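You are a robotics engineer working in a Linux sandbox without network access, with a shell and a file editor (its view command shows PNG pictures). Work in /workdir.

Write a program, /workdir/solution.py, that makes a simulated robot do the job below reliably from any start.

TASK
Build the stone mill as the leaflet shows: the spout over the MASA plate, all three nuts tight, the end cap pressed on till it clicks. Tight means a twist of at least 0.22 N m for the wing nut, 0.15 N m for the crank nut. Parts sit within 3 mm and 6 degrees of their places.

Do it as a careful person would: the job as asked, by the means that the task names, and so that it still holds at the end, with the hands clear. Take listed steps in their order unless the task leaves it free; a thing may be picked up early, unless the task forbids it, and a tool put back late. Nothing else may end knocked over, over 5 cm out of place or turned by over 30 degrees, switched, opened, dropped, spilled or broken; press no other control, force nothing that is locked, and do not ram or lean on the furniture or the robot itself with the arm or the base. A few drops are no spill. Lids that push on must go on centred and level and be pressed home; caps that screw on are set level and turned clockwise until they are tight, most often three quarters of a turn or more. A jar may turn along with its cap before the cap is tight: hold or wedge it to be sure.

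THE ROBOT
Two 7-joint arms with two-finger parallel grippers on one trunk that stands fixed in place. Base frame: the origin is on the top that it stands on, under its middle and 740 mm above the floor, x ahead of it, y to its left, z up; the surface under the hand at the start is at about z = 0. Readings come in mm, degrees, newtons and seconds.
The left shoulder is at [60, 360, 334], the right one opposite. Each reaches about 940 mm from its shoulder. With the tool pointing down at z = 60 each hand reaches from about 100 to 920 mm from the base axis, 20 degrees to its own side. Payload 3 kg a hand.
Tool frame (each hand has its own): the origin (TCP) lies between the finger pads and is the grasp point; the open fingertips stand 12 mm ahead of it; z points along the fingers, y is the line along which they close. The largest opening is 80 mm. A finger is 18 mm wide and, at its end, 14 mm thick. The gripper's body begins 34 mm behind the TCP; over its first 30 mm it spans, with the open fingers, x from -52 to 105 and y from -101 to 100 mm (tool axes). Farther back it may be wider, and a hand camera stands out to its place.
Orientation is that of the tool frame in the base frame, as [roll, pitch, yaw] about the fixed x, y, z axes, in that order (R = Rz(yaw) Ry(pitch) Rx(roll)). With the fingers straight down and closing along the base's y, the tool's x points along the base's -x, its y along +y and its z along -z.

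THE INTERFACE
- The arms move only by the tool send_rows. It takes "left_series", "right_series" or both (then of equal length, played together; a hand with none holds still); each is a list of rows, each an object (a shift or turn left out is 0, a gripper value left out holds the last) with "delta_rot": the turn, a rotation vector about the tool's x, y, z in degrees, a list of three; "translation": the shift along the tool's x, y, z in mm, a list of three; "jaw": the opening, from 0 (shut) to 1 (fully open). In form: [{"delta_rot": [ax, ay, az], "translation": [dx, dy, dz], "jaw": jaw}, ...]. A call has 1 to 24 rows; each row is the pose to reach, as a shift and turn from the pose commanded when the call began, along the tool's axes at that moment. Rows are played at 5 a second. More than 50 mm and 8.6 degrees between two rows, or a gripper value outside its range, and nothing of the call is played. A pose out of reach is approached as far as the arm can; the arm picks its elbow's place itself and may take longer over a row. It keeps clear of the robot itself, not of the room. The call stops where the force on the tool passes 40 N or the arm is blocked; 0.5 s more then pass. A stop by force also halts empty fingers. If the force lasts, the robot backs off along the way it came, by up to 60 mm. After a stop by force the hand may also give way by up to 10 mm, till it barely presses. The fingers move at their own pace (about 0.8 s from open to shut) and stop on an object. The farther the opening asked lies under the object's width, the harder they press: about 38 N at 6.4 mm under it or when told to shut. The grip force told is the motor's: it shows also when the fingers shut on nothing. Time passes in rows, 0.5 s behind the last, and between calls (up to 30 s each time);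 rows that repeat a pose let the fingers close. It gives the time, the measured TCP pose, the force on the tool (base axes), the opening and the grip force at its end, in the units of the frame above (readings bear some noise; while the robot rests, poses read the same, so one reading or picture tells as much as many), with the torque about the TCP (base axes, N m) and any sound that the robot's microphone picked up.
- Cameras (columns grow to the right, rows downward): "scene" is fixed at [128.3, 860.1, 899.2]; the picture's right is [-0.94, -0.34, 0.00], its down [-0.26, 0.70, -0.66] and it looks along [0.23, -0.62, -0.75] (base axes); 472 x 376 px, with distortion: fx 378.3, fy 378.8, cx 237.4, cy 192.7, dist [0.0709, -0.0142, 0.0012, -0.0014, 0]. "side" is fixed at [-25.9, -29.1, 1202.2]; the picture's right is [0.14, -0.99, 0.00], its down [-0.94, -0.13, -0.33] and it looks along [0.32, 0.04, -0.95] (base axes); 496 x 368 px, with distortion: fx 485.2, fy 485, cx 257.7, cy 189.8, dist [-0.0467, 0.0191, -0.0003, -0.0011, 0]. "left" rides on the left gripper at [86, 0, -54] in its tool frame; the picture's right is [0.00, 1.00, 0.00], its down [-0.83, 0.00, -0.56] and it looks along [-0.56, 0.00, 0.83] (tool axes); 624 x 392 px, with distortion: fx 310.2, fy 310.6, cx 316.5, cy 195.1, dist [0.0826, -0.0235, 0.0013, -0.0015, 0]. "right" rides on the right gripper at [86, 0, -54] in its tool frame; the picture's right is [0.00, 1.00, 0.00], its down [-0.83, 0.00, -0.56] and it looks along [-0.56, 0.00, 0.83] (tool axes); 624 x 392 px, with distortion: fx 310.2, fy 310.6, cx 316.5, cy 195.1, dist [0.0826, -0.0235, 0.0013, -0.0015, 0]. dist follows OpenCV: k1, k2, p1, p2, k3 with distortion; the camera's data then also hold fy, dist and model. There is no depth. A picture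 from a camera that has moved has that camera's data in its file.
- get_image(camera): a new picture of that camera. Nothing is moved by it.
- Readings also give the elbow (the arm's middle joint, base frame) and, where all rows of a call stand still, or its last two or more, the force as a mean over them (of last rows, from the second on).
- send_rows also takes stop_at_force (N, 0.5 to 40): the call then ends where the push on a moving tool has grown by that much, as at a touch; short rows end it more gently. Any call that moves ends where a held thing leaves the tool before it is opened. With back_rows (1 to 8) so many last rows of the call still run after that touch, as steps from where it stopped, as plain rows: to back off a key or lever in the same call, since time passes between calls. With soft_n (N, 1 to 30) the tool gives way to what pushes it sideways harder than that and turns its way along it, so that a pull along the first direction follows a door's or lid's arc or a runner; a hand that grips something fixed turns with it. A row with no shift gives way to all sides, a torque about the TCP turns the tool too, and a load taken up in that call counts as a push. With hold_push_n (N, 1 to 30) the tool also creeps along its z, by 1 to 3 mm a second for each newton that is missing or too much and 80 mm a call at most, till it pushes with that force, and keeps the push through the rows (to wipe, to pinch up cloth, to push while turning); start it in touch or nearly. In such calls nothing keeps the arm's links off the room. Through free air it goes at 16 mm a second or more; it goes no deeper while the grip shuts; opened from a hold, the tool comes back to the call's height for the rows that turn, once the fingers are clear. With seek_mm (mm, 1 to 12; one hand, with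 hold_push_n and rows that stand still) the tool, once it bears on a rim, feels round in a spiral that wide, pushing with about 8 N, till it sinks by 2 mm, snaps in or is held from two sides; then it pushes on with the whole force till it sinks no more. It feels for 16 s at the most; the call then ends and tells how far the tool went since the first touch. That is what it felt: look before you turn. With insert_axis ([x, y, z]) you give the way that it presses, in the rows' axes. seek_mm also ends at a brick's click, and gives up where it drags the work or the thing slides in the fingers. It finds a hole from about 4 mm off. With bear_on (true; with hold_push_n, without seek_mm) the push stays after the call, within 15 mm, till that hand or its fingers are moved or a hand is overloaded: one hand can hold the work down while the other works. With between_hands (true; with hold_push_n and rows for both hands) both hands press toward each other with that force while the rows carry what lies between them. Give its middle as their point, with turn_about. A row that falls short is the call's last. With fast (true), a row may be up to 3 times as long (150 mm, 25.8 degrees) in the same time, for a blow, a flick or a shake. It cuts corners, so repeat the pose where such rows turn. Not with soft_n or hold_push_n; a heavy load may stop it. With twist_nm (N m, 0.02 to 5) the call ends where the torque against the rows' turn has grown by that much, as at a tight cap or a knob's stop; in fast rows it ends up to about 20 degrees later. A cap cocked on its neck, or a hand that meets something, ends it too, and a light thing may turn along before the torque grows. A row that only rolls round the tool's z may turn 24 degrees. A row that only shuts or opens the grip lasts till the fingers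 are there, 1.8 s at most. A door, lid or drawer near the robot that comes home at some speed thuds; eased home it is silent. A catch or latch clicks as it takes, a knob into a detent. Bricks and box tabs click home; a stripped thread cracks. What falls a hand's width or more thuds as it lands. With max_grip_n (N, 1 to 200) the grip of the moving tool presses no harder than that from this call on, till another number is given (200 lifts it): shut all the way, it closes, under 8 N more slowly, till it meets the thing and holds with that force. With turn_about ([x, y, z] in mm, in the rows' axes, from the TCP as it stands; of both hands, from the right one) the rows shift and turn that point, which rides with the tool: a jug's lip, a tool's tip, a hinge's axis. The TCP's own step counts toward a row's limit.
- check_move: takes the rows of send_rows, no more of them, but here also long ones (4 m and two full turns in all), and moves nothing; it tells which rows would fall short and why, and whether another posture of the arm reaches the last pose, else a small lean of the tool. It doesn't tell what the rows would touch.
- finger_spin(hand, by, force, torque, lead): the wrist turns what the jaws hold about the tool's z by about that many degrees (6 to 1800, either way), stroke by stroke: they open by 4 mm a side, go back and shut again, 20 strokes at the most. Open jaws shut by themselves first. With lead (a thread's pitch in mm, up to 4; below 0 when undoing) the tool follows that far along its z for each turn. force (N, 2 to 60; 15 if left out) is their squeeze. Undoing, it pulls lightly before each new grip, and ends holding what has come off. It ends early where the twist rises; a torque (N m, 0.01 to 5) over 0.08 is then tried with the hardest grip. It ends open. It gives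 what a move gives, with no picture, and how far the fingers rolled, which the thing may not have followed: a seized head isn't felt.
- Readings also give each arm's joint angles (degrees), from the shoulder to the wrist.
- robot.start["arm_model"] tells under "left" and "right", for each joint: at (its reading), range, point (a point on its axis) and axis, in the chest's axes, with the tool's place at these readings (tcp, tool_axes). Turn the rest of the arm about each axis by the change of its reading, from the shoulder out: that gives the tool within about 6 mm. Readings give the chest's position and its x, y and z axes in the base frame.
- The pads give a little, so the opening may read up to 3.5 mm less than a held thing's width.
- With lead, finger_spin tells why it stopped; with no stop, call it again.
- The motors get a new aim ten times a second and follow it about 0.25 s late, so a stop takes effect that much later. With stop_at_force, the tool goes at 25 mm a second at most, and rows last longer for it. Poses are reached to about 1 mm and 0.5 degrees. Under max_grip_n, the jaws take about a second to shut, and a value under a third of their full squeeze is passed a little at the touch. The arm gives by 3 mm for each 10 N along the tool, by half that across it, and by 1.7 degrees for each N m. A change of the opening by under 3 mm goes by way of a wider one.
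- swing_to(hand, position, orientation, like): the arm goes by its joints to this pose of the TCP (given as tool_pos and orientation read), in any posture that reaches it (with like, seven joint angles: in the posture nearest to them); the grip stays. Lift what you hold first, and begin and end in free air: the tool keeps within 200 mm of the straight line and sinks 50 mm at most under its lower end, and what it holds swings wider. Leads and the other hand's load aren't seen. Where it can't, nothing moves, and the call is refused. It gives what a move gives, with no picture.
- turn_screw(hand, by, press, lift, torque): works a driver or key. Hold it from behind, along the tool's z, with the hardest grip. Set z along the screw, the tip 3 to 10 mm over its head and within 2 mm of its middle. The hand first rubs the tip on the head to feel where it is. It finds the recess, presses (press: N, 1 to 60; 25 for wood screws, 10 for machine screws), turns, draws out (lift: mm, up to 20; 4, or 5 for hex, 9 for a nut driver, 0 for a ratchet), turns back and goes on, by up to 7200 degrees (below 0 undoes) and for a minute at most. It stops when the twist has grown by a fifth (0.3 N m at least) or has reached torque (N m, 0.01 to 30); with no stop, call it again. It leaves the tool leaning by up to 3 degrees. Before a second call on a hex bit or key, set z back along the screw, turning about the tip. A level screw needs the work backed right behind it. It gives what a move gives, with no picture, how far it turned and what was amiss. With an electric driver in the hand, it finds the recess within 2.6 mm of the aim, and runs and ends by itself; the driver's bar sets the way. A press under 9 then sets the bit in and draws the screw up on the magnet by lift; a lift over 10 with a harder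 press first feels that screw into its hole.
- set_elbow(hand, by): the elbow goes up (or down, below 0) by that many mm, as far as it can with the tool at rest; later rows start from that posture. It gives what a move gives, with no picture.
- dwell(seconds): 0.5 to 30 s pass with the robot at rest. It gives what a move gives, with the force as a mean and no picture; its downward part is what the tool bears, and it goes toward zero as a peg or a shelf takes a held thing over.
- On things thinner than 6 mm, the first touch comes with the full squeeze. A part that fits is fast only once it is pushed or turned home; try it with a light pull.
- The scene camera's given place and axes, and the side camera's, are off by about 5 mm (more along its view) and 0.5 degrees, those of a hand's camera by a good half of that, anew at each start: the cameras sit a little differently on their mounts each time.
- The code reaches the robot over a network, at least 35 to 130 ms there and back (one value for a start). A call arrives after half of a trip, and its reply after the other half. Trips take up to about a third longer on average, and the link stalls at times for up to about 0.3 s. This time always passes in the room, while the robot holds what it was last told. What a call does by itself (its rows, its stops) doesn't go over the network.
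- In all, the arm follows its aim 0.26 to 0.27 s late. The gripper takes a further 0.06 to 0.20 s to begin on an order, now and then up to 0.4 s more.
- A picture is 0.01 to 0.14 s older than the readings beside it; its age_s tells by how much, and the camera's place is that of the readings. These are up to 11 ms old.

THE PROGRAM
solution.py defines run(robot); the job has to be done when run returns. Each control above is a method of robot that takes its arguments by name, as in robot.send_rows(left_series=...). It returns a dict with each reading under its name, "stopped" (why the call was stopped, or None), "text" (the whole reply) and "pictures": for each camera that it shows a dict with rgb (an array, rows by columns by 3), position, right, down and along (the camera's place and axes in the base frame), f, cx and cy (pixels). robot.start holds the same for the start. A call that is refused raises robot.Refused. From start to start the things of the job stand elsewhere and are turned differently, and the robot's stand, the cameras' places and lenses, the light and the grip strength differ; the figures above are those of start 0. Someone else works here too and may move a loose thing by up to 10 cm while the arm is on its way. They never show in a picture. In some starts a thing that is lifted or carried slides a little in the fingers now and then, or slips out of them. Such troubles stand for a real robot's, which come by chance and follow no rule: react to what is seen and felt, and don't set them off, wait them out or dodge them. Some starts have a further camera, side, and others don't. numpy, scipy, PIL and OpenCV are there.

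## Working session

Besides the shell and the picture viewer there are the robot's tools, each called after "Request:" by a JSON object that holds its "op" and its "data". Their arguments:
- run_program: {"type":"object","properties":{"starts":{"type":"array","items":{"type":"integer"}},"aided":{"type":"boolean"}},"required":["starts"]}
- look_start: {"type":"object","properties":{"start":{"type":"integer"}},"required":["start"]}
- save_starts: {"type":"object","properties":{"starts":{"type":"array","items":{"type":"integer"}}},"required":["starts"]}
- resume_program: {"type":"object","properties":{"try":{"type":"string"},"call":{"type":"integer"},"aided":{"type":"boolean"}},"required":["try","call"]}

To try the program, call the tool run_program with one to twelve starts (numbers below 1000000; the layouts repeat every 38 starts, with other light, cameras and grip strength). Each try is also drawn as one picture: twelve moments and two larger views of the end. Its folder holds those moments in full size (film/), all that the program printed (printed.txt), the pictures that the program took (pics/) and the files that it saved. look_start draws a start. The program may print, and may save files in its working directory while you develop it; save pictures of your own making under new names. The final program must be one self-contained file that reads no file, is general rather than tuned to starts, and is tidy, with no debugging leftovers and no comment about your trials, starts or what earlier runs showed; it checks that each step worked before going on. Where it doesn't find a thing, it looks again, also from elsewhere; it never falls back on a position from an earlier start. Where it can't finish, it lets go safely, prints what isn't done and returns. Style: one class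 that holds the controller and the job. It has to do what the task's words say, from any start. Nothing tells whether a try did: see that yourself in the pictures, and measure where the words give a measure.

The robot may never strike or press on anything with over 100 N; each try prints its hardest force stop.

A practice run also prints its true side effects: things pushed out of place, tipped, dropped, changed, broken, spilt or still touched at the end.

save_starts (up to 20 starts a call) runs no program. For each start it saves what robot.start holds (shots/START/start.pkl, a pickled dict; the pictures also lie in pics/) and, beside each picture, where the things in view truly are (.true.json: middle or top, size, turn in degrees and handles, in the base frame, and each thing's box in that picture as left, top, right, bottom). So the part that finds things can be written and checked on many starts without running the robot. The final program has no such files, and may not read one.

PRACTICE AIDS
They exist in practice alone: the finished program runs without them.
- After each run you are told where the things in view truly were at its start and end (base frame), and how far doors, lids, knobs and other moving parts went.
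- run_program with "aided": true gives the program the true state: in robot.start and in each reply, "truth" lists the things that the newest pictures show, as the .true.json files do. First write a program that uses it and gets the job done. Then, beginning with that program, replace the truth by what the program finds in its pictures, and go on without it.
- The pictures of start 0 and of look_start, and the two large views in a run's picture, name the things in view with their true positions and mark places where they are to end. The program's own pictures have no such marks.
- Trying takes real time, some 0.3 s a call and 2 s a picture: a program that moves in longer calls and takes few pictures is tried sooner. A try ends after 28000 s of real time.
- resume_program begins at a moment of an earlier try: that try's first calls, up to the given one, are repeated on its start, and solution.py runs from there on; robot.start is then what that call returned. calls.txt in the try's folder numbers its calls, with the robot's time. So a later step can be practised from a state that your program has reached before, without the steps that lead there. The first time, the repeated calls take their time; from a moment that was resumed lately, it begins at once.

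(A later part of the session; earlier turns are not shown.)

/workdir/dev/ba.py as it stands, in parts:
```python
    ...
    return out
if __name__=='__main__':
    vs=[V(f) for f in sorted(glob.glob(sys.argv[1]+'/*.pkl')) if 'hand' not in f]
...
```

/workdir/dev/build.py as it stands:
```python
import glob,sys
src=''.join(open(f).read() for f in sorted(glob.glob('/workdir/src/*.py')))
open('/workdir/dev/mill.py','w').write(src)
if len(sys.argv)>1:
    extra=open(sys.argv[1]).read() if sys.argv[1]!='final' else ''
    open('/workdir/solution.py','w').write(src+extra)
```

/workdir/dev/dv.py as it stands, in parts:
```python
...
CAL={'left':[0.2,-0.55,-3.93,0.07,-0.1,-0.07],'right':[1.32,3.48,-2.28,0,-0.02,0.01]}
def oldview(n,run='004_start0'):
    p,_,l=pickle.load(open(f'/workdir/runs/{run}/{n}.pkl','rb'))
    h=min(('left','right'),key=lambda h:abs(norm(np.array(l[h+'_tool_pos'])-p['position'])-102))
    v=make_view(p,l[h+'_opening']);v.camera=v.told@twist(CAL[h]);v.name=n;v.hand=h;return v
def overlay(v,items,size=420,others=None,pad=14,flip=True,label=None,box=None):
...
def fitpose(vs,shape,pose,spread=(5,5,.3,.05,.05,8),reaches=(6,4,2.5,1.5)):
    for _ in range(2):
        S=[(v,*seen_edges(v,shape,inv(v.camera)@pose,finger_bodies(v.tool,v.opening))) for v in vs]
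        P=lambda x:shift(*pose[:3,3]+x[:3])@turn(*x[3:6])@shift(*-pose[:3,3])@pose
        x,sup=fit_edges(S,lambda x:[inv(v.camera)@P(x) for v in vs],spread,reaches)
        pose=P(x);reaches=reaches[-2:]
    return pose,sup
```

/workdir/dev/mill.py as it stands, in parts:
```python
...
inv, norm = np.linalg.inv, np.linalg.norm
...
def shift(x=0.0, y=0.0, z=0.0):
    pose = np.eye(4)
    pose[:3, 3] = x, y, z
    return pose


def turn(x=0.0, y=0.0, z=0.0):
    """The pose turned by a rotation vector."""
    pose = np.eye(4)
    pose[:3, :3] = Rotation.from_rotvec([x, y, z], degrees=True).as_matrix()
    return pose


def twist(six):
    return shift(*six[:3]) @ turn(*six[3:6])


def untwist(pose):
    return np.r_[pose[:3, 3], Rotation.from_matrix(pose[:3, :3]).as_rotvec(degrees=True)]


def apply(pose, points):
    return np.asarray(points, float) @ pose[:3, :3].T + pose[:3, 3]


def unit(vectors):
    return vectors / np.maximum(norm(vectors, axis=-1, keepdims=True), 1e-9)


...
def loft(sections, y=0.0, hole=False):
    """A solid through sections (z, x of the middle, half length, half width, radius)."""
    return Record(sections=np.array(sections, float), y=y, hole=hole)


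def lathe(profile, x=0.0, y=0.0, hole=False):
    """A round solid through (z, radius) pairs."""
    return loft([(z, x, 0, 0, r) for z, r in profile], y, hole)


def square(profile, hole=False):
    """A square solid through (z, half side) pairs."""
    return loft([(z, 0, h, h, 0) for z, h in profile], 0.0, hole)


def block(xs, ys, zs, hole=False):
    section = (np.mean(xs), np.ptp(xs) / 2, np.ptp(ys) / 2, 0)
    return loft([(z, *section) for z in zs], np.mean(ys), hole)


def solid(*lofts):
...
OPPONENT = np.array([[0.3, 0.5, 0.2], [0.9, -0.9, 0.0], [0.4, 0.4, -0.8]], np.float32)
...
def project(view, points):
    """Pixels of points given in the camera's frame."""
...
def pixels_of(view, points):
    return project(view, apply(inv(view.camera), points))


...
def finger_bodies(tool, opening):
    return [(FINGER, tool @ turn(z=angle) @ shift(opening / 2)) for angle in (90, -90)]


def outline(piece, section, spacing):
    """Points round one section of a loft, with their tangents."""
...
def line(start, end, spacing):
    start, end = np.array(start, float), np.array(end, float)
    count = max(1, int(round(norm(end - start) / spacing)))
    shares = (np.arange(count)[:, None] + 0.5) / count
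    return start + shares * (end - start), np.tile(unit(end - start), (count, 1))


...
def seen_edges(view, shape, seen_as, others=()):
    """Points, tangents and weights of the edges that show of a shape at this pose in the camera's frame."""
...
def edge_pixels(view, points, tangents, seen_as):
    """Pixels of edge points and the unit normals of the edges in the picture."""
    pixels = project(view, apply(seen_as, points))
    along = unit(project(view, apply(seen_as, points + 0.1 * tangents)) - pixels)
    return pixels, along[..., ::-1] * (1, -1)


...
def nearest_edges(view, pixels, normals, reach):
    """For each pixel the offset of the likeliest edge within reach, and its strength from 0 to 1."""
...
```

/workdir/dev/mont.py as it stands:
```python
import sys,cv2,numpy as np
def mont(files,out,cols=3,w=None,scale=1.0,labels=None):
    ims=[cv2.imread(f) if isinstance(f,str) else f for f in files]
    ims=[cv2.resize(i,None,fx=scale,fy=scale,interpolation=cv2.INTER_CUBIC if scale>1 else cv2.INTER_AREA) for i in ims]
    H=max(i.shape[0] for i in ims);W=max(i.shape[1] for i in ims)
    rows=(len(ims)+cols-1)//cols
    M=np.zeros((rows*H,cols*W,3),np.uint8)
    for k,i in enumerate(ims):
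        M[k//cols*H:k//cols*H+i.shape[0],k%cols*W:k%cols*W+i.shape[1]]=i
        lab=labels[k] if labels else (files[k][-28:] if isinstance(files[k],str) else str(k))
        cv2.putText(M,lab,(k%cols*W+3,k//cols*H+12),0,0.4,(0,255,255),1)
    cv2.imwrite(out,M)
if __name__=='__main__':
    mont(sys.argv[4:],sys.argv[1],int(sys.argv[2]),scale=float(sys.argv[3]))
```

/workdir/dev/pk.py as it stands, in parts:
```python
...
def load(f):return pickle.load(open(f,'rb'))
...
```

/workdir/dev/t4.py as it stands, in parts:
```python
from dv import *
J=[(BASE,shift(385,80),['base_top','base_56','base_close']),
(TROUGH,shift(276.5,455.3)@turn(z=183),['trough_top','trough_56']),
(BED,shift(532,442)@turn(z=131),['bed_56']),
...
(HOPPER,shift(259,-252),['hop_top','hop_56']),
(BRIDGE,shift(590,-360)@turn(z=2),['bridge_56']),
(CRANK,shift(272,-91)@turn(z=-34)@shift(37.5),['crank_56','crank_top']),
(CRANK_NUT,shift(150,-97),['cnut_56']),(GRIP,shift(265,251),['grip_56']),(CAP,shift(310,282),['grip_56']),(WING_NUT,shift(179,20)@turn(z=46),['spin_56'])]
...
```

Request:
{"op": "run_program", "data": {"starts": [0]}}

```text
start 0: the program ran to its end; ended at 104 s after 53 calls; force stops 0; side effects: none; picture: runs/006_start0/film.png
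truly, at the start (base frame, mm): masa trough middle [291.0, 456.0, 12.0], turned 93.0 degrees; bed stone middle [532.0, 442.0, 15.0], turned 131.0 degrees; mill spindle middle [250.0, 106.0, 6.0], turned 103.0 degrees; runner stone middle [470.0, -247.0, 22.0], turned -100.0 degrees; feed worm middle [693.0, -181.0, 25.0], turned -89.0 degrees; corn hopper middle [259.0, -252.0, 27.0], turned 144.0 degrees; mill bridge middle [590.0, -360.0, 6.0], turned -178.0 degrees; bearing bush middle [149.0, 203.0, 11.0], turned -142.0 degrees; mill crank middle [272.0, -91.0, 37.0], turned 146.0 degrees; crank grip middle [265.0, 251.0, 28.0], turned -81.0 degrees; wing nut middle [179.0, 20.0, 11.0], turned -134.0 degrees; wing nut middle [505.0, 181.0, 11.0], turned 79.0 degrees; crank nut middle [150.0, -97.0, 8.0], turned -125.0 degrees; end cap middle [310.0, 282.0, 8.0], turned 92.0 degrees; stone mill leaflet middle [633.0, 89.0, 133.0], turned -91.0 degrees; narrow divider middle [415.0, -426.0, 48.0], turned 0.0 degrees
truly, at the end (base frame, mm): masa trough middle [291.0, 456.0, 12.0], turned 93.0 degrees; bed stone middle [532.0, 442.0, 15.0], turned 131.0 degrees; mill spindle middle [250.0, 106.0, 6.0], turned 103.0 degrees; runner stone middle [470.0, -247.0, 22.0], turned -100.0 degrees; feed worm middle [693.0, -181.0, 25.0], turned -89.0 degrees; corn hopper middle [259.0, -252.0, 27.0], turned 144.0 degrees; mill bridge middle [590.0, -360.0, 6.0], turned -178.0 degrees; bearing bush middle [149.0, 203.0, 11.0], turned -142.0 degrees; mill crank middle [272.0, -91.0, 37.0], turned 146.0 degrees; crank grip middle [265.0, 251.0, 28.0], turned -81.0 degrees; wing nut middle [179.0, 20.0, 11.0], turned -134.0 degrees; wing nut middle [505.0, 181.0, 11.0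], turned 79.0 degrees; crank nut middle [150.0, -97.0, 8.0], turned -125.0 degrees; end cap middle [310.0, 282.0, 8.0], turned 92.0 degrees; stone mill leaflet middle [633.0, 89.0, 133.0], turned -91.0 degrees
6s/2.1 [609.8, 404.6, 654.1] [145.6, -11.9, 84.8] F[-0.3, -0.1, -1.3] o80.2 like err 2.9 pos err [0.1 0.5 0.2] q [ -31.1  -19.5   22.   103.6    5.9   58.4 -108.3] 
  72.7 swing_to l 1.7s/1.3 [260.6, 793.9, 468.1] [179.9, 0.2, 125.2] F[0.8, 0.0, 0.1] o80.2 like err 3.0 pos err [-1.6  0.4 -0.1] q [ -62.   -15.1   -2.8  115.1   -0.5   80.  -119.5] 
  78.3 swing_to r 5.6s/2.9 [521.5, -389.2, 128.3] [163.1, 33.3, -55.4] F[-0.1, 0.2, 0.5] o79.9 like err 1.3 pos err [0.1 0.1 0.2] q [ -13.1   23.5    5.4  117.5    9.4   74.6 -142.6] 
  79.6 swing_to r 1.3s/1.2 [536.2, -285.2, 79.6] [179.6, 43.8, -30.4] F[-0.7, -0.6, -0.4] o79.9 like err 1.5 pos err [-0.1  0.1 -0.3] q [  -7.9   34.1    9.6  111.    16.6   74.6 -158.1] 
runner 150 10.1
worm None 0.0
worm None 0.0
worm None 0.0
  83.1 swing_to r 3.5s/1.9 [530.5, -389.8, 207.0] [177.4, 21.0, -45.9] F[0.2, 0.1, 0.3] o79.9 like err 3.8 pos err [ 0.1 -0.1 -0.4] q [ -11.1    6.7    3.7  127.6   11.6   64.4 -148.6] 
  88.7 swing_to r 5.6s/3.6 [590.2, -378.0, 138.6] [179.8, -24.3, 90.1] F[-0.2, -0.1, 0.3] o79.9 like err 0.4 pos err [0.2 0.1 0.5] q [-18.4  17.2  11.4 128.   31.5  42.8  57.8] 
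bridge 270 6.4
  91.2 swing_to r 2.5s/1.6 [400.4, -99.3, 400.0] [-179.8, 0.0, 180.0] F[0.6, -0.2, 0.5] o79.9 like err 1.4 pos err [0.4 0.7 0. ] q [ 32.4 -23.3   4.5 132.6   1.7  70.6  35.9] 
  93.1 send_rows r 1.9s/1.0 [400.5, -99.2, 400.0] [-179.8, 0.0, 180.0] F[0.1, -0.1, -0.2] o30.1  
  96.2 swing_to l 3.1s/1.7 [379.8, 137.3, 500.4] [179.9, 55.5, 89.9] F[0.3, 0.0, -0.9] o80.2 like err 1.2 pos err [-0.2  0.3 -0.3] q [ 15.2 -42.9  -1.3 145.2  56.5  71.2 -92.3] 
R [[-1.0, 0.0, -0.0, 399.5], [0.0, 1.0, -0.003, -99.9], [0.0, -0.003, -1.0, 399.5], [0.0, 0.0, 0.0, 1.0]]
  97.8 swing_to l 1.6s/0.9 [379.8, 108.2, 579.5] [-180.0, 35.5, 89.9] F[0.9, -0.3, 0.0] o80.2 like err 0.3 pos err [-0.2 -0.6  0.2] q [ 24.4 -36.4  -0.2 124.9  32.8  77.6 -69.1] 
R [[-1.0, 0.0, -0.0, 399.5], [0.0, 1.0, -0.003, -100.0], [0.0, -0.003, -1.0, 399.4], [0.0, 0.0, 0.0, 1.0]]
  100.0 swing_to l 2.2s/1.5 [261.7, 105.4, 501.1] [180.0, 55.8, 119.9] F[0.5, -0.1, -0.1] o80.2 like err 1.1 pos err [0.2 0.2 0.4] q [ 25.3 -77.9  17.6 165.7  53.1  45.8 -45.2] 
R [[-1.0, 0.0, -0.0, 399.4], [0.0, 1.0, -0.003, -99.8], [0.0, -0.003, -1.0, 399.5], [0.0, 0.0, 0.0, 1.0]]
  103.4 send_rows r 3.4s/1.9 [401.9, -100.1, 400.7] [-179.9, -0.2, 89.6] F[-0.3, 0.1, -0.3] o30.1  
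R [[0.007, 1.0, -0.002, 401.9], [1.0, -0.007, 0.004, -100.1], [0.003, -0.002, -1.0, 400.7], [0.0, 0.0, 0.0, 1.0]]
```

```bash
cd /workdir; cat >> dev/dv.py <<'E'
def loadv(f,cal=None):
    d=pickle.load(open(f,'rb'));d['rgb']=cv2.imdecode(d['rgb'],1)
    v=Record(**d);v.tones=cv2.GaussianBlur(v.rgb.astype(np.float32)@OPPONENT.T,(0,0),0.6);v.name=f.split('/')[-1][:-4]
    if cal:v.camera=v.told@twist(cal[v.hand])
    return v
def runv(run,tag='',cal=None):return [loadv(f,cal) for f in sorted(glob.glob(f'/workdir/runs/{run}*/v[0-9]*_{tag}*.pkl'))]
def side(v,c,ra,rb,k=8,g=5,a=None):
    e=v.camera[:3,3]-c;e[2]=0;e=unit(e)
    a=np.array([-e[1],e[0],0]) if a is None else np.array(a,float)
    return grid(v,c,a,(0,0,1),ra,rb,k,g)
def grid(v,o,a,b,ra,rb,k=6,g=10):
    a=np.array(a,float);b=np.array(b,float)
    i,j=np.meshgrid(ra[0]+np.arange(int((ra[1]-ra[0])*k))/k,rb[1]-np.arange(int((rb[1]-rb[0])*k))/k)
    uv=pixels_of(v,np.array(o,float)+i[...,None]*a+j[...,None]*b).astype(np.float32)
    im=cv2.remap(np.ascontiguousarray(v.rgb[:,:,::-1]),uv[...,0],uv[...,1],cv2.INTER_CUBIC);o2=im.copy()
    for x in range(int(np.ceil(ra[0]/g))*g,ra[1],g):
        u=int(round((x-ra[0])*k));cv2.line(o2,(u,0),(u,9999),(255,255,0),1);cv2.putText(im,str(x),(u+2,24),0,.35,(255,0,0),1)
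    for y in range(int(np.ceil(rb[0]/g))*g,rb[1],g):
        u=int(round((rb[1]-y)*k));cv2.line(o2,(0,u),(9999,u),(255,255,0),1);cv2.putText(im,str(y),(2,u-2),0,.35,(255,0,0),1)
    return cv2.addWeighted(im,.75,o2,.25,0)
E
cat > dev/t6.py <<'E'
from dv import *
g=lambda r,t,i=0:runv(r,t,CAL)[i]
A=np.array
print([v.name for v in runv('006')])
ims=[side(g('005','post'),A([384.7,192.4,0]),(-25,25),(125,175),9),
side(g('005','grip'),A([264.9,251.5,0]),(-30,30),(-3,60),7),
side(g('005','cap'),A([309.6,281.9,0]),(-15,15),(-5,25),15),
side(g('005','bush'),A([149,203,0]),(-20,20),(-7,33),11),
side(g('006','wing'),A([179.2,20.5,0]),(-20,20),(-7,33),11,a=(.7,.71,0)),
side(g('006','cnut'),A([150.3,-97,0]),(-20,20),(-7,33),11),
side(g('006','crank'),A([303.3,-112.4,0]),(-90,20),(-10,80),4.1,10,a=(.83,-.558,0)),
side(g('006','hopper'),A([259,-252,0]),(-65,10),(-10,65),6),
side(g('006','runner'),A([470.5,-247.4,0]),(-60,10),(-10,55),6.4),
side(g('005','bed'),A([532.4,442,0]),(-60,10),(-10,55),6.4),
grid(g('006','hand'),(399.5,-99.9,399.5),(-1,0,0),(0,0,1),(-60,115),(-20,130),2.6,10),
grid(g('006','hand',3),(401.9,-100.1,400.7),(0,1,0),(0,0,1),(-60,115),(-20,130),2.6,10)]
mont(ims,'v/a.png',4)
E
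python3 dev/t6.py
```

```text
['v000_bush', 'v001_bush', 'v002_wing', 'v003_wing', 'v004_wing', 'v005_cnut', 'v006_crank', 'v007_hopper', 'v008_runner', 'v009_bridge', 'v010_hand', 'v011_hand', 'v012_hand', 'v013_hand']
```

View /workdir/v/a.png

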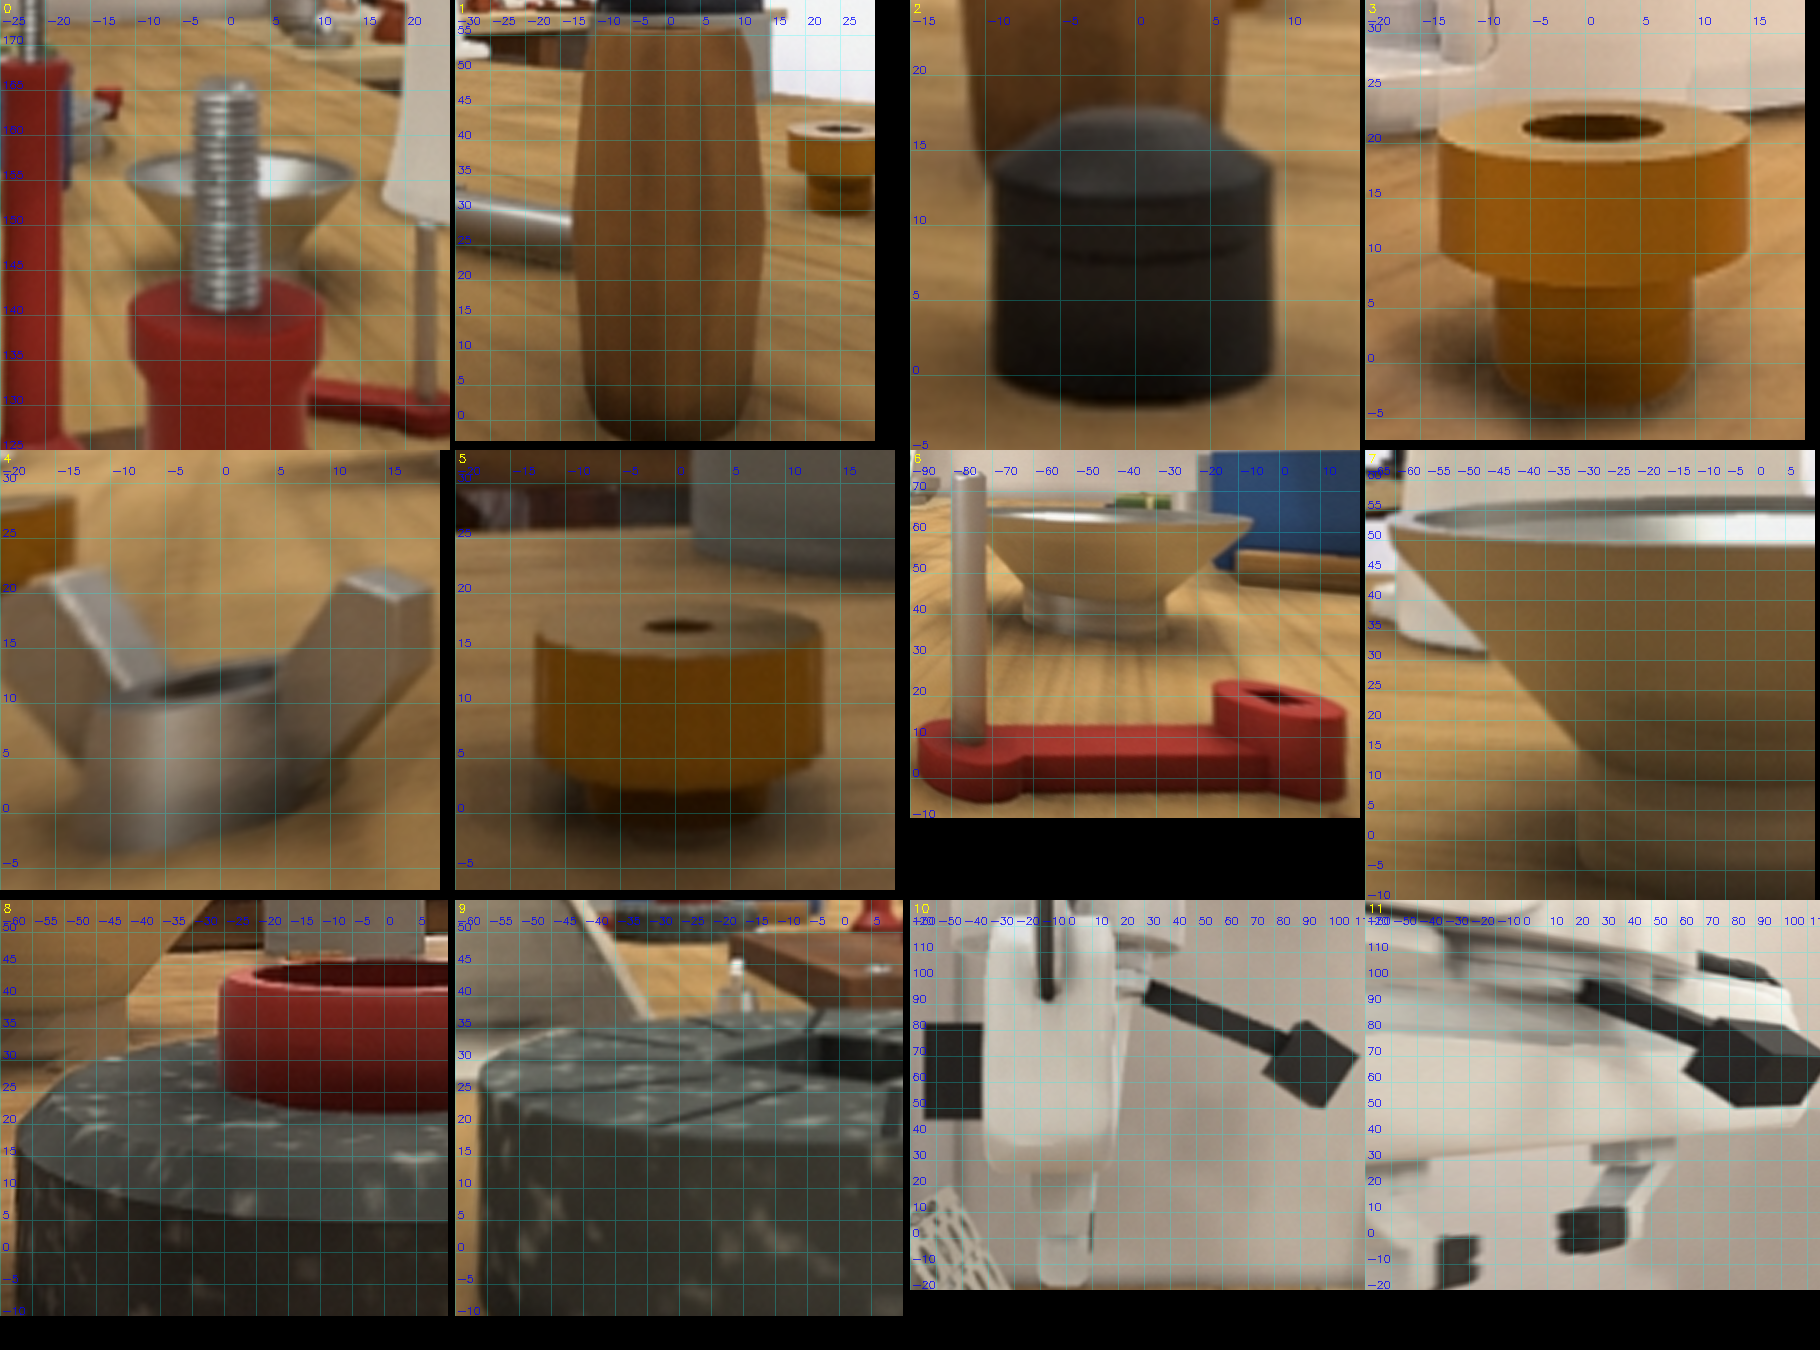

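```bash
cd /workdir; cat > src/b_parts.py <<'E'


# ---------------------------------------------------------------- the parts

def bore(profile, make=lathe, through=True):
    """A hole that opens upward and, if through, downward too."""
    (low, first), (high, last) = profile[0], profile[-1]
    return make([(low - 20, first)] * through + list(profile) + [(high + 20, last)], hole=True)


def post(y):
    return [lathe([(18, 16), (20, 16), (24, 9)], y=y), lathe([(18, 8.7), (133, 8.7), (137, 10.7), (141, 10.7)], y=y),
            lathe([(141, 3.8), (165, 3.8)], y=y)]


def wing(side):
    return loft([(3, side * 7.5, 1.5, 1.8, 0), (12, side * 11.5, 5.5, 1.8, 0), (14, side * 13, 5, 1.8, 0),
                 (21, side * 15.8, 2.2, 1.8, 0)])


POST_Y = 112
BASE = solid(block((-85, 85), (-135, 135), (0, 18)), square([(18, 16), (31, 16)]), square([(31, 14.8), (34, 14.8)]),
             *post(POST_Y), *post(-POST_Y), bore([(4, 6.8), (34, 6.8)], through=False),
             *[lathe([(18, 5.5), (19, 5.3)], x, y) for x, y in product((-68, 68), (-118, 118))])
TROUGH = solid(lathe([(0, 79), (24, 79)]), block((-108, -70), (-21, 21), (0, 24)),
               bore([(3, 76), (24, 76)], through=False), block((-130, -60), (-18, 18), (3, 24, 44), hole=True),
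               bore([(0, 17), (3, 17)], square))
BED = solid(lathe([(0, 54.5), (30, 54.5)]), bore([(0, 17), (30, 17)], square))
SPINDLE = solid(lathe([(0, 4.5), (2.5, 6), (49, 6)]), square([(49, 6), (122, 6), (124, 5)]), lathe([(124, 6), (162, 6)]),
                square([(162, 4.2), (178, 4.2)]), lathe([(178, 3), (190, 3)]))
RUNNER = solid(lathe([(0, 54), (22, 54), (26, 49), (28, 26)]), lathe([(28, 25.5), (43, 25.5), (44, 24.5)]),
               bore([(10, 21), (44, 21)], through=False), bore([(0, 6.6), (10, 6.6)], square))
WORM = solid(lathe([(0, 11.5), (50, 11.5)]), bore([(0, 6.6), (50, 6.6)], square))
HOPPER = solid(lathe([(0, 29.5), (17, 29.5), (52, 58), (54, 58)]), bore([(0, 26.5), (17, 26.5), (51, 53.5), (54, 53.5)]))
BRIDGE = solid(block((-126, 126), (-13, 13), (0, 12)), lathe([(0, 20.5), (12, 20.5)]), bore([(0, 10), (12, 10)]),
               *[lathe([(z, 4.8) for z in (-20, 0, 12, 32)], x, hole=True) for x in (-POST_Y, POST_Y)])
BUSH = solid(lathe([(0, 8), (2, 9), (11, 9)]), lathe([(11, 14), (22, 14)]), bore([(0, 6.5), (22, 6.5)]))
WING_NUT = solid(lathe([(0, 8.5), (12, 7)]), wing(1), wing(-1), bore([(0, 4.2), (12, 4.2)]))
CRANK_ARM = 75
CRANK = solid(lathe([(0, 11.5), (18, 11.5)]), block((-CRANK_ARM, 0), (-8, 8), (0, 9)),
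              lathe([(0, 11), (9, 11)], -CRANK_ARM), lathe([(9, 4), (74, 4)], -CRANK_ARM),
              bore([(0, 4.7), (18, 4.7)], square))
CRANK_NUT = solid(lathe([(0, 8.5), (5, 8.5)]), lathe([(5, 12.7), (16, 12.7)]), bore([(0, 3.2), (16, 3.2)]))
GRIP = solid(lathe([(0, 10.5), (8, 11.7), (28, 13.2), (47, 11.8), (55, 10.5)]), bore([(0, 4.8), (55, 4.8)]))
CAP = solid(lathe([(0, 9.4), (13.5, 9.4), (16.3, 5)]))
E
python3 dev/build.py; cat > dev/rings.py <<'E'
from dv import *
def rings(name,shape,vs,poses):
    print('==',name)
    rows={}
    for v,pose in zip(vs,poses):
        rel=inv(v.camera)@pose
        P,t,w=seen_edges(v,shape,rel,finger_bodies(v.tool,v.opening))
        if not len(P):continue
        px,n=edge_pixels(v,P,t,rel);off,mer=nearest_edges(v,px,n,3)
        for li,pc in enumerate(shape.lofts):
            for sec in pc.sections:
                Q,tt=outline(pc,sec,np.clip(pc.sections[:,2:].max()/8,1.2,5))
                d=norm(P[:,None]-Q,axis=2).min(1)<1e-6
                if not d.any():continue
                o=np.cross(t[d],(0,0,1));o*=np.sign((o*(P[d]-(sec[1],pc.y,0))).sum(1))[:,None]
                J=np.c_[[((project(v,apply(rel,P[d]+.01*e))-px[d])*n[d]).sum(1)/.01 for e in (o,np.array([0,0,1.]))]].T
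                rows.setdefault((li,tuple(sec.tolist()),pc.hole),[]).append(np.c_[J,off[d],w[d]*mer[d],mer[d]])
    for k,r in rows.items():
        r=np.vstack(r);x=np.zeros(2)
        for _ in range(20):
            w=r[:,3]/(1+((r[:,2]-r[:,:2]@x)/.6)**2)**2
            x=np.linalg.solve(r[:,:2].T@(w[:,None]*r[:,:2])+np.eye(2)*1,r[:,:2].T@(w*r[:,2]))
        if len(r)>15:print(f'  {k[0]}{"h" if k[2] else ""} z={k[1][0]} r={max(k[1][2:])} n={len(r)} dr={x[0]:.2f} dz={x[1]:.2f} inl={np.mean((np.abs(r[:,2]-r[:,:2]@x)<.7)*r[:,4]):.2f}')
if __name__=='__main__':
  O=lambda *ns:[oldview(n) for n in ns];N=lambda r,t:runv(r,t,CAL)
  J=[('base',BASE,shift(384.7,80.4),O('base_top','base_56','base_close')+N('005','base')+N('005','post')+N('005','boss')),
('trough',TROUGH,shift(275.1,455.3)@turn(z=183.5),O('trough_top','trough_56')+N('005','trough')),
('bed',BED,shift(532.5,442)@turn(z=131),O('bed_56')+N('005','bed')),
('runner',RUNNER,shift(471,-247.4)@turn(z=-99),O('run_top','run_56','run_30')+N('006','runner')),
('hopper',HOPPER,shift(259,-252),O('hop_top','hop_56')+N('006','hopper')),
('bridge',BRIDGE,shift(591,-360)@turn(z=2.4),O('bridge_56')+N('006','bridge')),
('crank',CRANK,shift(304,-112.4)@turn(z=-34),O('crank_56','crank_top')+N('006','crank')),
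('cnut',CRANK_NUT,shift(151,-97),O('cnut_56','crank_56','crank_top')+N('006','cnut')),('grip',GRIP,shift(265,251.5),O('grip_56','grip_top')+N('005','grip')),
('cap',CAP,shift(309.6,282),O('grip_56','grip_top')+N('005','cap')),('wing',WING_NUT,shift(179,20.5)@turn(z=46),O('spin_56')+N('006','wing')),
('bush',BUSH,shift(149,203),N('005','bush')+N('006','bush'))]
  ims=[]
  for nm,sh,P,vs in J:
    Q,sup=fitpose(vs,sh,P)
    Qs=[fitpose([v],sh,Q,(.5,.5,.3,.05,.05,.1),(2.5,1.5))[0] for v in vs]
    rings(nm,sh,vs,Qs);print('  ',untwist(Q)[:3],sup,np.array([q[:3,3]-Q[:3,3] for q in Qs]).round(1).tolist())
    if nm in('wing','bush','runner','bridge'):ims+=[overlay(v,[(sh,q)],380) for v,q in zip(vs,Qs)]
  mont(ims,'v/a.png',5)
E
python3 dev/rings.py
```

```text
== base
  0 z=18.0 r=135.0 n=1251 dr=-0.00 dz=0.01 inl=0.81
  1 z=18.0 r=16.0 n=205 dr=-0.28 dz=0.14 inl=0.84
  1 z=31.0 r=16.0 n=495 dr=-0.53 dz=1.34 inl=0.58
  2 z=31.0 r=14.8 n=205 dr=-0.02 dz=0.46 inl=0.53
  2 z=34.0 r=14.8 n=560 dr=0.12 dz=0.01 inl=0.85
  3 z=18.0 r=16.0 n=164 dr=-0.46 dz=-0.01 inl=0.94
  3 z=20.0 r=16.0 n=316 dr=-0.15 dz=1.48 inl=0.68
  4 z=137.0 r=10.7 n=86 dr=-0.05 dz=-0.54 inl=0.75
  4 z=141.0 r=10.7 n=312 dr=0.10 dz=-0.93 inl=0.70
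  5 z=141.0 r=3.8 n=60 dr=0.16 dz=-0.14 inl=0.96
  5 z=165.0 r=3.8 n=119 dr=-0.77 dz=0.23 inl=0.56
  6 z=18.0 r=16.0 n=199 dr=-0.52 dz=0.16 inl=0.76
  6 z=20.0 r=16.0 n=359 dr=-0.14 dz=1.64 inl=0.71
  7 z=137.0 r=10.7 n=72 dr=-0.02 dz=-0.69 inl=0.87
  7 z=141.0 r=10.7 n=309 dr=0.12 dz=-1.06 inl=0.61
  8 z=141.0 r=3.8 n=63 dr=0.10 dz=-0.37 inl=0.94
  8 z=165.0 r=3.8 n=129 dr=-0.72 dz=-0.01 inl=0.52
  9h z=4.0 r=6.8 n=49 dr=-0.25 dz=0.04 inl=0.62
  9h z=34.0 r=6.8 n=315 dr=-0.06 dz=0.35 inl=0.72
  10 z=18.0 r=5.5 n=126 dr=-0.34 dz=0.39 inl=0.86
  10 z=19.0 r=5.3 n=189 dr=0.09 dz=-0.06 inl=0.83
  11 z=18.0 r=5.5 n=127 dr=-0.18 dz=0.67 inl=0.89
  11 z=19.0 r=5.3 n=196 dr=0.12 dz=0.09 inl=0.96
  12 z=18.0 r=5.5 n=154 dr=-0.34 dz=0.52 inl=0.90
  12 z=19.0 r=5.3 n=270 dr=0.12 dz=-0.09 inl=0.85
  13 z=18.0 r=5.5 n=117 dr=-0.27 dz=0.41 inl=0.87
  13 z=19.0 r=5.3 n=189 dr=0.13 dz=0.04 inl=0.86
  0 z=0.0 r=135.0 n=161 dr=0.05 dz=-0.05 inl=0.64
   [384.64  80.34   0.64] [0.67 0.69 0.7  0.66 0.69 0.62 0.62 0.6  0.67 0.51] [[-0.1, 0.0, 0.0], [0.1, -0.1, -0.0], [0.1, 0.1, -0.0], [-0.2, -0.1, -0.2], [0.0, -0.1, -0.1], [-0.5, -0.3, 0.1], [0.0, -0.2, 0.1], [0.2, -0.3, 0.1], [-0.0, 0.0, -0.0], [0.1, 0.1, 0.0]]
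== trough
  0 z=24.0 r=79.0 n=273 dr=0.15 dz=0.09 inl=0.42
  1 z=24.0 r=21.0 n=78 dr=0.11 dz=0.69 inl=0.75
  2h z=3.0 r=76.0 n=210 dr=0.21 dz=0.43 inl=0.32
  2h z=24.0 r=76.0 n=264 dr=0.00 dz=0.25 inl=0.37
  3h z=3.0 r=35.0 n=32 dr=0.03 dz=0.02 inl=0.74
  3h z=24.0 r=35.0 n=48 dr=-0.01 dz=-0.40 inl=0.72
  4h z=0.0 r=17.0 n=123 dr=-0.10 dz=0.38 inl=0.64
  4h z=3.0 r=17.0 n=192 dr=-0.42 dz=0.64 inl=0.52
  0 z=0.0 r=79.0 n=31 dr=0.02 dz=-0.29 inl=0.53
   [275.13 455.32   0.27] [0.41 0.39 0.34] [[0.0, 0.1, 0.0], [0.0, -0.1, 0.0], [-0.1, 0.0, 0.2]]
== bed
  0 z=0.0 r=54.5 n=43 dr=0.06 dz=0.01 inl=0.80
  0 z=30.0 r=54.5 n=136 dr=0.08 dz=0.15 inl=0.56
  1h z=0.0 r=17.0 n=22 dr=-0.13 dz=-0.06 inl=0.58
  1h z=30.0 r=17.0 n=128 dr=-0.35 dz=0.20 inl=0.64
   [531.58 441.5    0.36] [0.42 0.59] [[0.0, 0.0, 0.1], [-0.0, -0.0, 0.1]]
== runner
  0 z=22.0 r=54.0 n=210 dr=0.88 dz=1.03 inl=0.75
  0 z=26.0 r=49.0 n=119 dr=-0.21 dz=-0.37 inl=0.10
  1 z=43.0 r=25.5 n=150 dr=0.39 dz=-0.67 inl=0.63
  1 z=44.0 r=24.5 n=185 dr=0.08 dz=-0.10 inl=0.61
  2h z=10.0 r=21.0 n=71 dr=0.27 dz=-0.04 inl=0.23
  2h z=44.0 r=21.0 n=200 dr=-0.16 dz=0.15 inl=0.97
  3h z=0.0 r=6.6 n=38 dr=0.07 dz=0.03 inl=0.58
  3h z=10.0 r=6.6 n=72 dr=-0.09 dz=-0.03 inl=0.41
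  0 z=0.0 r=54.0 n=69 dr=0.73 dz=0.07 inl=0.88
  1 z=28.0 r=25.5 n=60 dr=0.29 dz=0.14 inl=0.98
   [ 471.29 -247.44   -0.24] [0.42 0.4  0.47 0.43] [[0.0, 0.0, 0.0], [-0.0, -0.1, -0.0], [-0.1, -0.1, -0.0], [0.2, 0.1, -0.0]]
== hopper
  0 z=54.0 r=58.0 n=208 dr=-0.03 dz=0.08 inl=0.46
  1h z=0.0 r=26.5 n=52 dr=-0.09 dz=0.04 inl=0.17
  1h z=17.0 r=26.5 n=66 dr=-0.00 dz=0.08 inl=0.24
  1h z=54.0 r=53.5 n=199 dr=0.46 dz=-0.11 inl=0.64
  0 z=52.0 r=58.0 n=29 dr=0.23 dz=-0.08 inl=0.27
  0 z=0.0 r=29.5 n=16 dr=-0.13 dz=0.07 inl=0.30
   [ 259.13 -251.95    0.25] [0.31 0.32 0.59] [[0.1, -0.1, 0.0], [-0.1, -0.0, 0.0], [-0.1, 0.0, 0.1]]
== bridge
  0 z=12.0 r=126.0 n=188 dr=0.04 dz=-0.16 inl=0.89
  1 z=0.0 r=20.5 n=18 dr=0.09 dz=-0.01 inl=0.94
  1 z=12.0 r=20.5 n=56 dr=0.40 dz=0.37 inl=0.92
  2h z=0.0 r=10.0 n=47 dr=0.07 dz=-0.01 inl=0.51
  2h z=12.0 r=10.0 n=100 dr=-0.81 dz=0.67 inl=0.98
  3h z=0.0 r=4.8 n=20 dr=-0.19 dz=-0.18 inl=0.37
  3h z=12.0 r=4.8 n=50 dr=-0.40 dz=-0.54 inl=0.65
  4h z=12.0 r=4.8 n=50 dr=-0.43 dz=0.41 inl=0.99
  0 z=0.0 r=126.0 n=44 dr=-0.84 dz=0.08 inl=0.72
   [ 590.35 -360.31   -0.  ] [0.67 0.55] [[-0.1, 0.0, -0.0], [0.0, -0.0, 0.0]]
== crank
  0 z=0.0 r=11.5 n=35 dr=0.42 dz=-0.44 inl=0.45
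  0 z=18.0 r=11.5 n=150 dr=0.38 dz=0.08 inl=0.65
  1 z=0.0 r=37.5 n=24 dr=-0.16 dz=0.89 inl=0.70
  1 z=9.0 r=37.5 n=72 dr=0.04 dz=0.71 inl=0.84
  2 z=0.0 r=11.0 n=38 dr=-0.03 dz=0.10 inl=0.64
  2 z=9.0 r=11.0 n=94 dr=0.25 dz=0.19 inl=0.44
  3 z=9.0 r=4.0 n=26 dr=-0.39 dz=0.19 inl=0.64
  3 z=74.0 r=4.0 n=50 dr=-0.29 dz=-0.37 inl=0.55
  4h z=18.0 r=4.7 n=96 dr=-0.03 dz=-0.35 inl=0.65
   [ 304.37 -111.97   -0.05] [0.61 0.51 0.19] [[0.1, -0.0, 0.0], [-0.2, 0.0, 0.0], [-0.1, 0.1, -0.1]]
== cnut
  1 z=5.0 r=12.7 n=90 dr=0.14 dz=0.06 inl=0.63
  1 z=16.0 r=12.7 n=200 dr=0.24 dz=-0.09 inl=0.60
  2h z=16.0 r=3.2 n=64 dr=0.03 dz=0.04 inl=0.83
  0 z=0.0 r=8.5 n=20 dr=-0.00 dz=-0.14 inl=0.31
   [151.18 -96.95   0.02] [0.64 0.62 0.69 0.19] [[-0.1, -0.1, 0.0], [0.0, 0.0, 0.0], [0.0, 0.0, 0.0], [0.1, 0.2, -0.0]]
== grip
  0 z=0.0 r=10.5 n=29 dr=0.36 dz=-0.27 inl=0.24
  0 z=28.0 r=13.2 n=17 dr=0.51 dz=-0.02 inl=0.22
  0 z=55.0 r=10.5 n=112 dr=-0.11 dz=0.25 inl=0.34
  1h z=55.0 r=4.8 n=72 dr=0.15 dz=0.33 inl=0.54
   [264.79 251.25   0.04] [0.36 0.37 0.35] [[-0.0, -0.1, 0.0], [-0.0, 0.1, -0.0], [0.0, -0.0, 0.1]]
== cap
  0 z=0.0 r=9.4 n=66 dr=-0.09 dz=1.25 inl=0.84
  0 z=13.5 r=9.4 n=126 dr=-0.03 dz=0.02 inl=0.53
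  0 z=16.3 r=5.0 n=34 dr=0.09 dz=-0.23 inl=0.23
   [309.94 282.06  -0.05] [0.74 0.76 0.46] [[0.0, 0.0, -0.0], [0.0, -0.1, -0.0], [-0.0, 0.0, -0.0]]
== wing
  0 z=0.0 r=8.5 n=84 dr=0.40 dz=0.83 inl=0.42
  0 z=12.0 r=7.0 n=112 dr=0.61 dz=-0.11 inl=0.55
  1 z=21.0 r=2.2 n=56 dr=-0.11 dz=-0.12 inl=0.29
  2 z=21.0 r=2.2 n=56 dr=-0.07 dz=0.29 inl=0.30
  3h z=0.0 r=4.2 n=18 dr=-0.19 dz=0.02 inl=0.54
  3h z=12.0 r=4.2 n=84 dr=-0.06 dz=0.01 inl=0.75
   [179.13  19.83  -0.13] [0.32 0.44 0.4  0.43] [[-0.1, 0.0, -0.0], [-0.0, 0.1, -0.0], [0.0, -0.0, -0.0], [0.0, -0.1, -0.0]]
== bush
  0 z=0.0 r=8.0 n=17 dr=-0.05 dz=0.01 inl=0.86
  1 z=11.0 r=14.0 n=44 dr=-0.03 dz=1.04 inl=0.86
  1 z=22.0 r=14.0 n=150 dr=-0.01 dz=-0.03 inl=0.86
  2h z=22.0 r=6.5 n=102 dr=-0.14 dz=0.02 inl=0.93
  2h z=0.0 r=6.5 n=25 dr=-0.06 dz=0.23 inl=0.80
   [150.08 202.61  -0.32] [0.66 0.74 0.78] [[-0.2, 0.0, -0.0], [0.1, -0.1, -0.1], [-0.1, 0.0, -0.0]]
```

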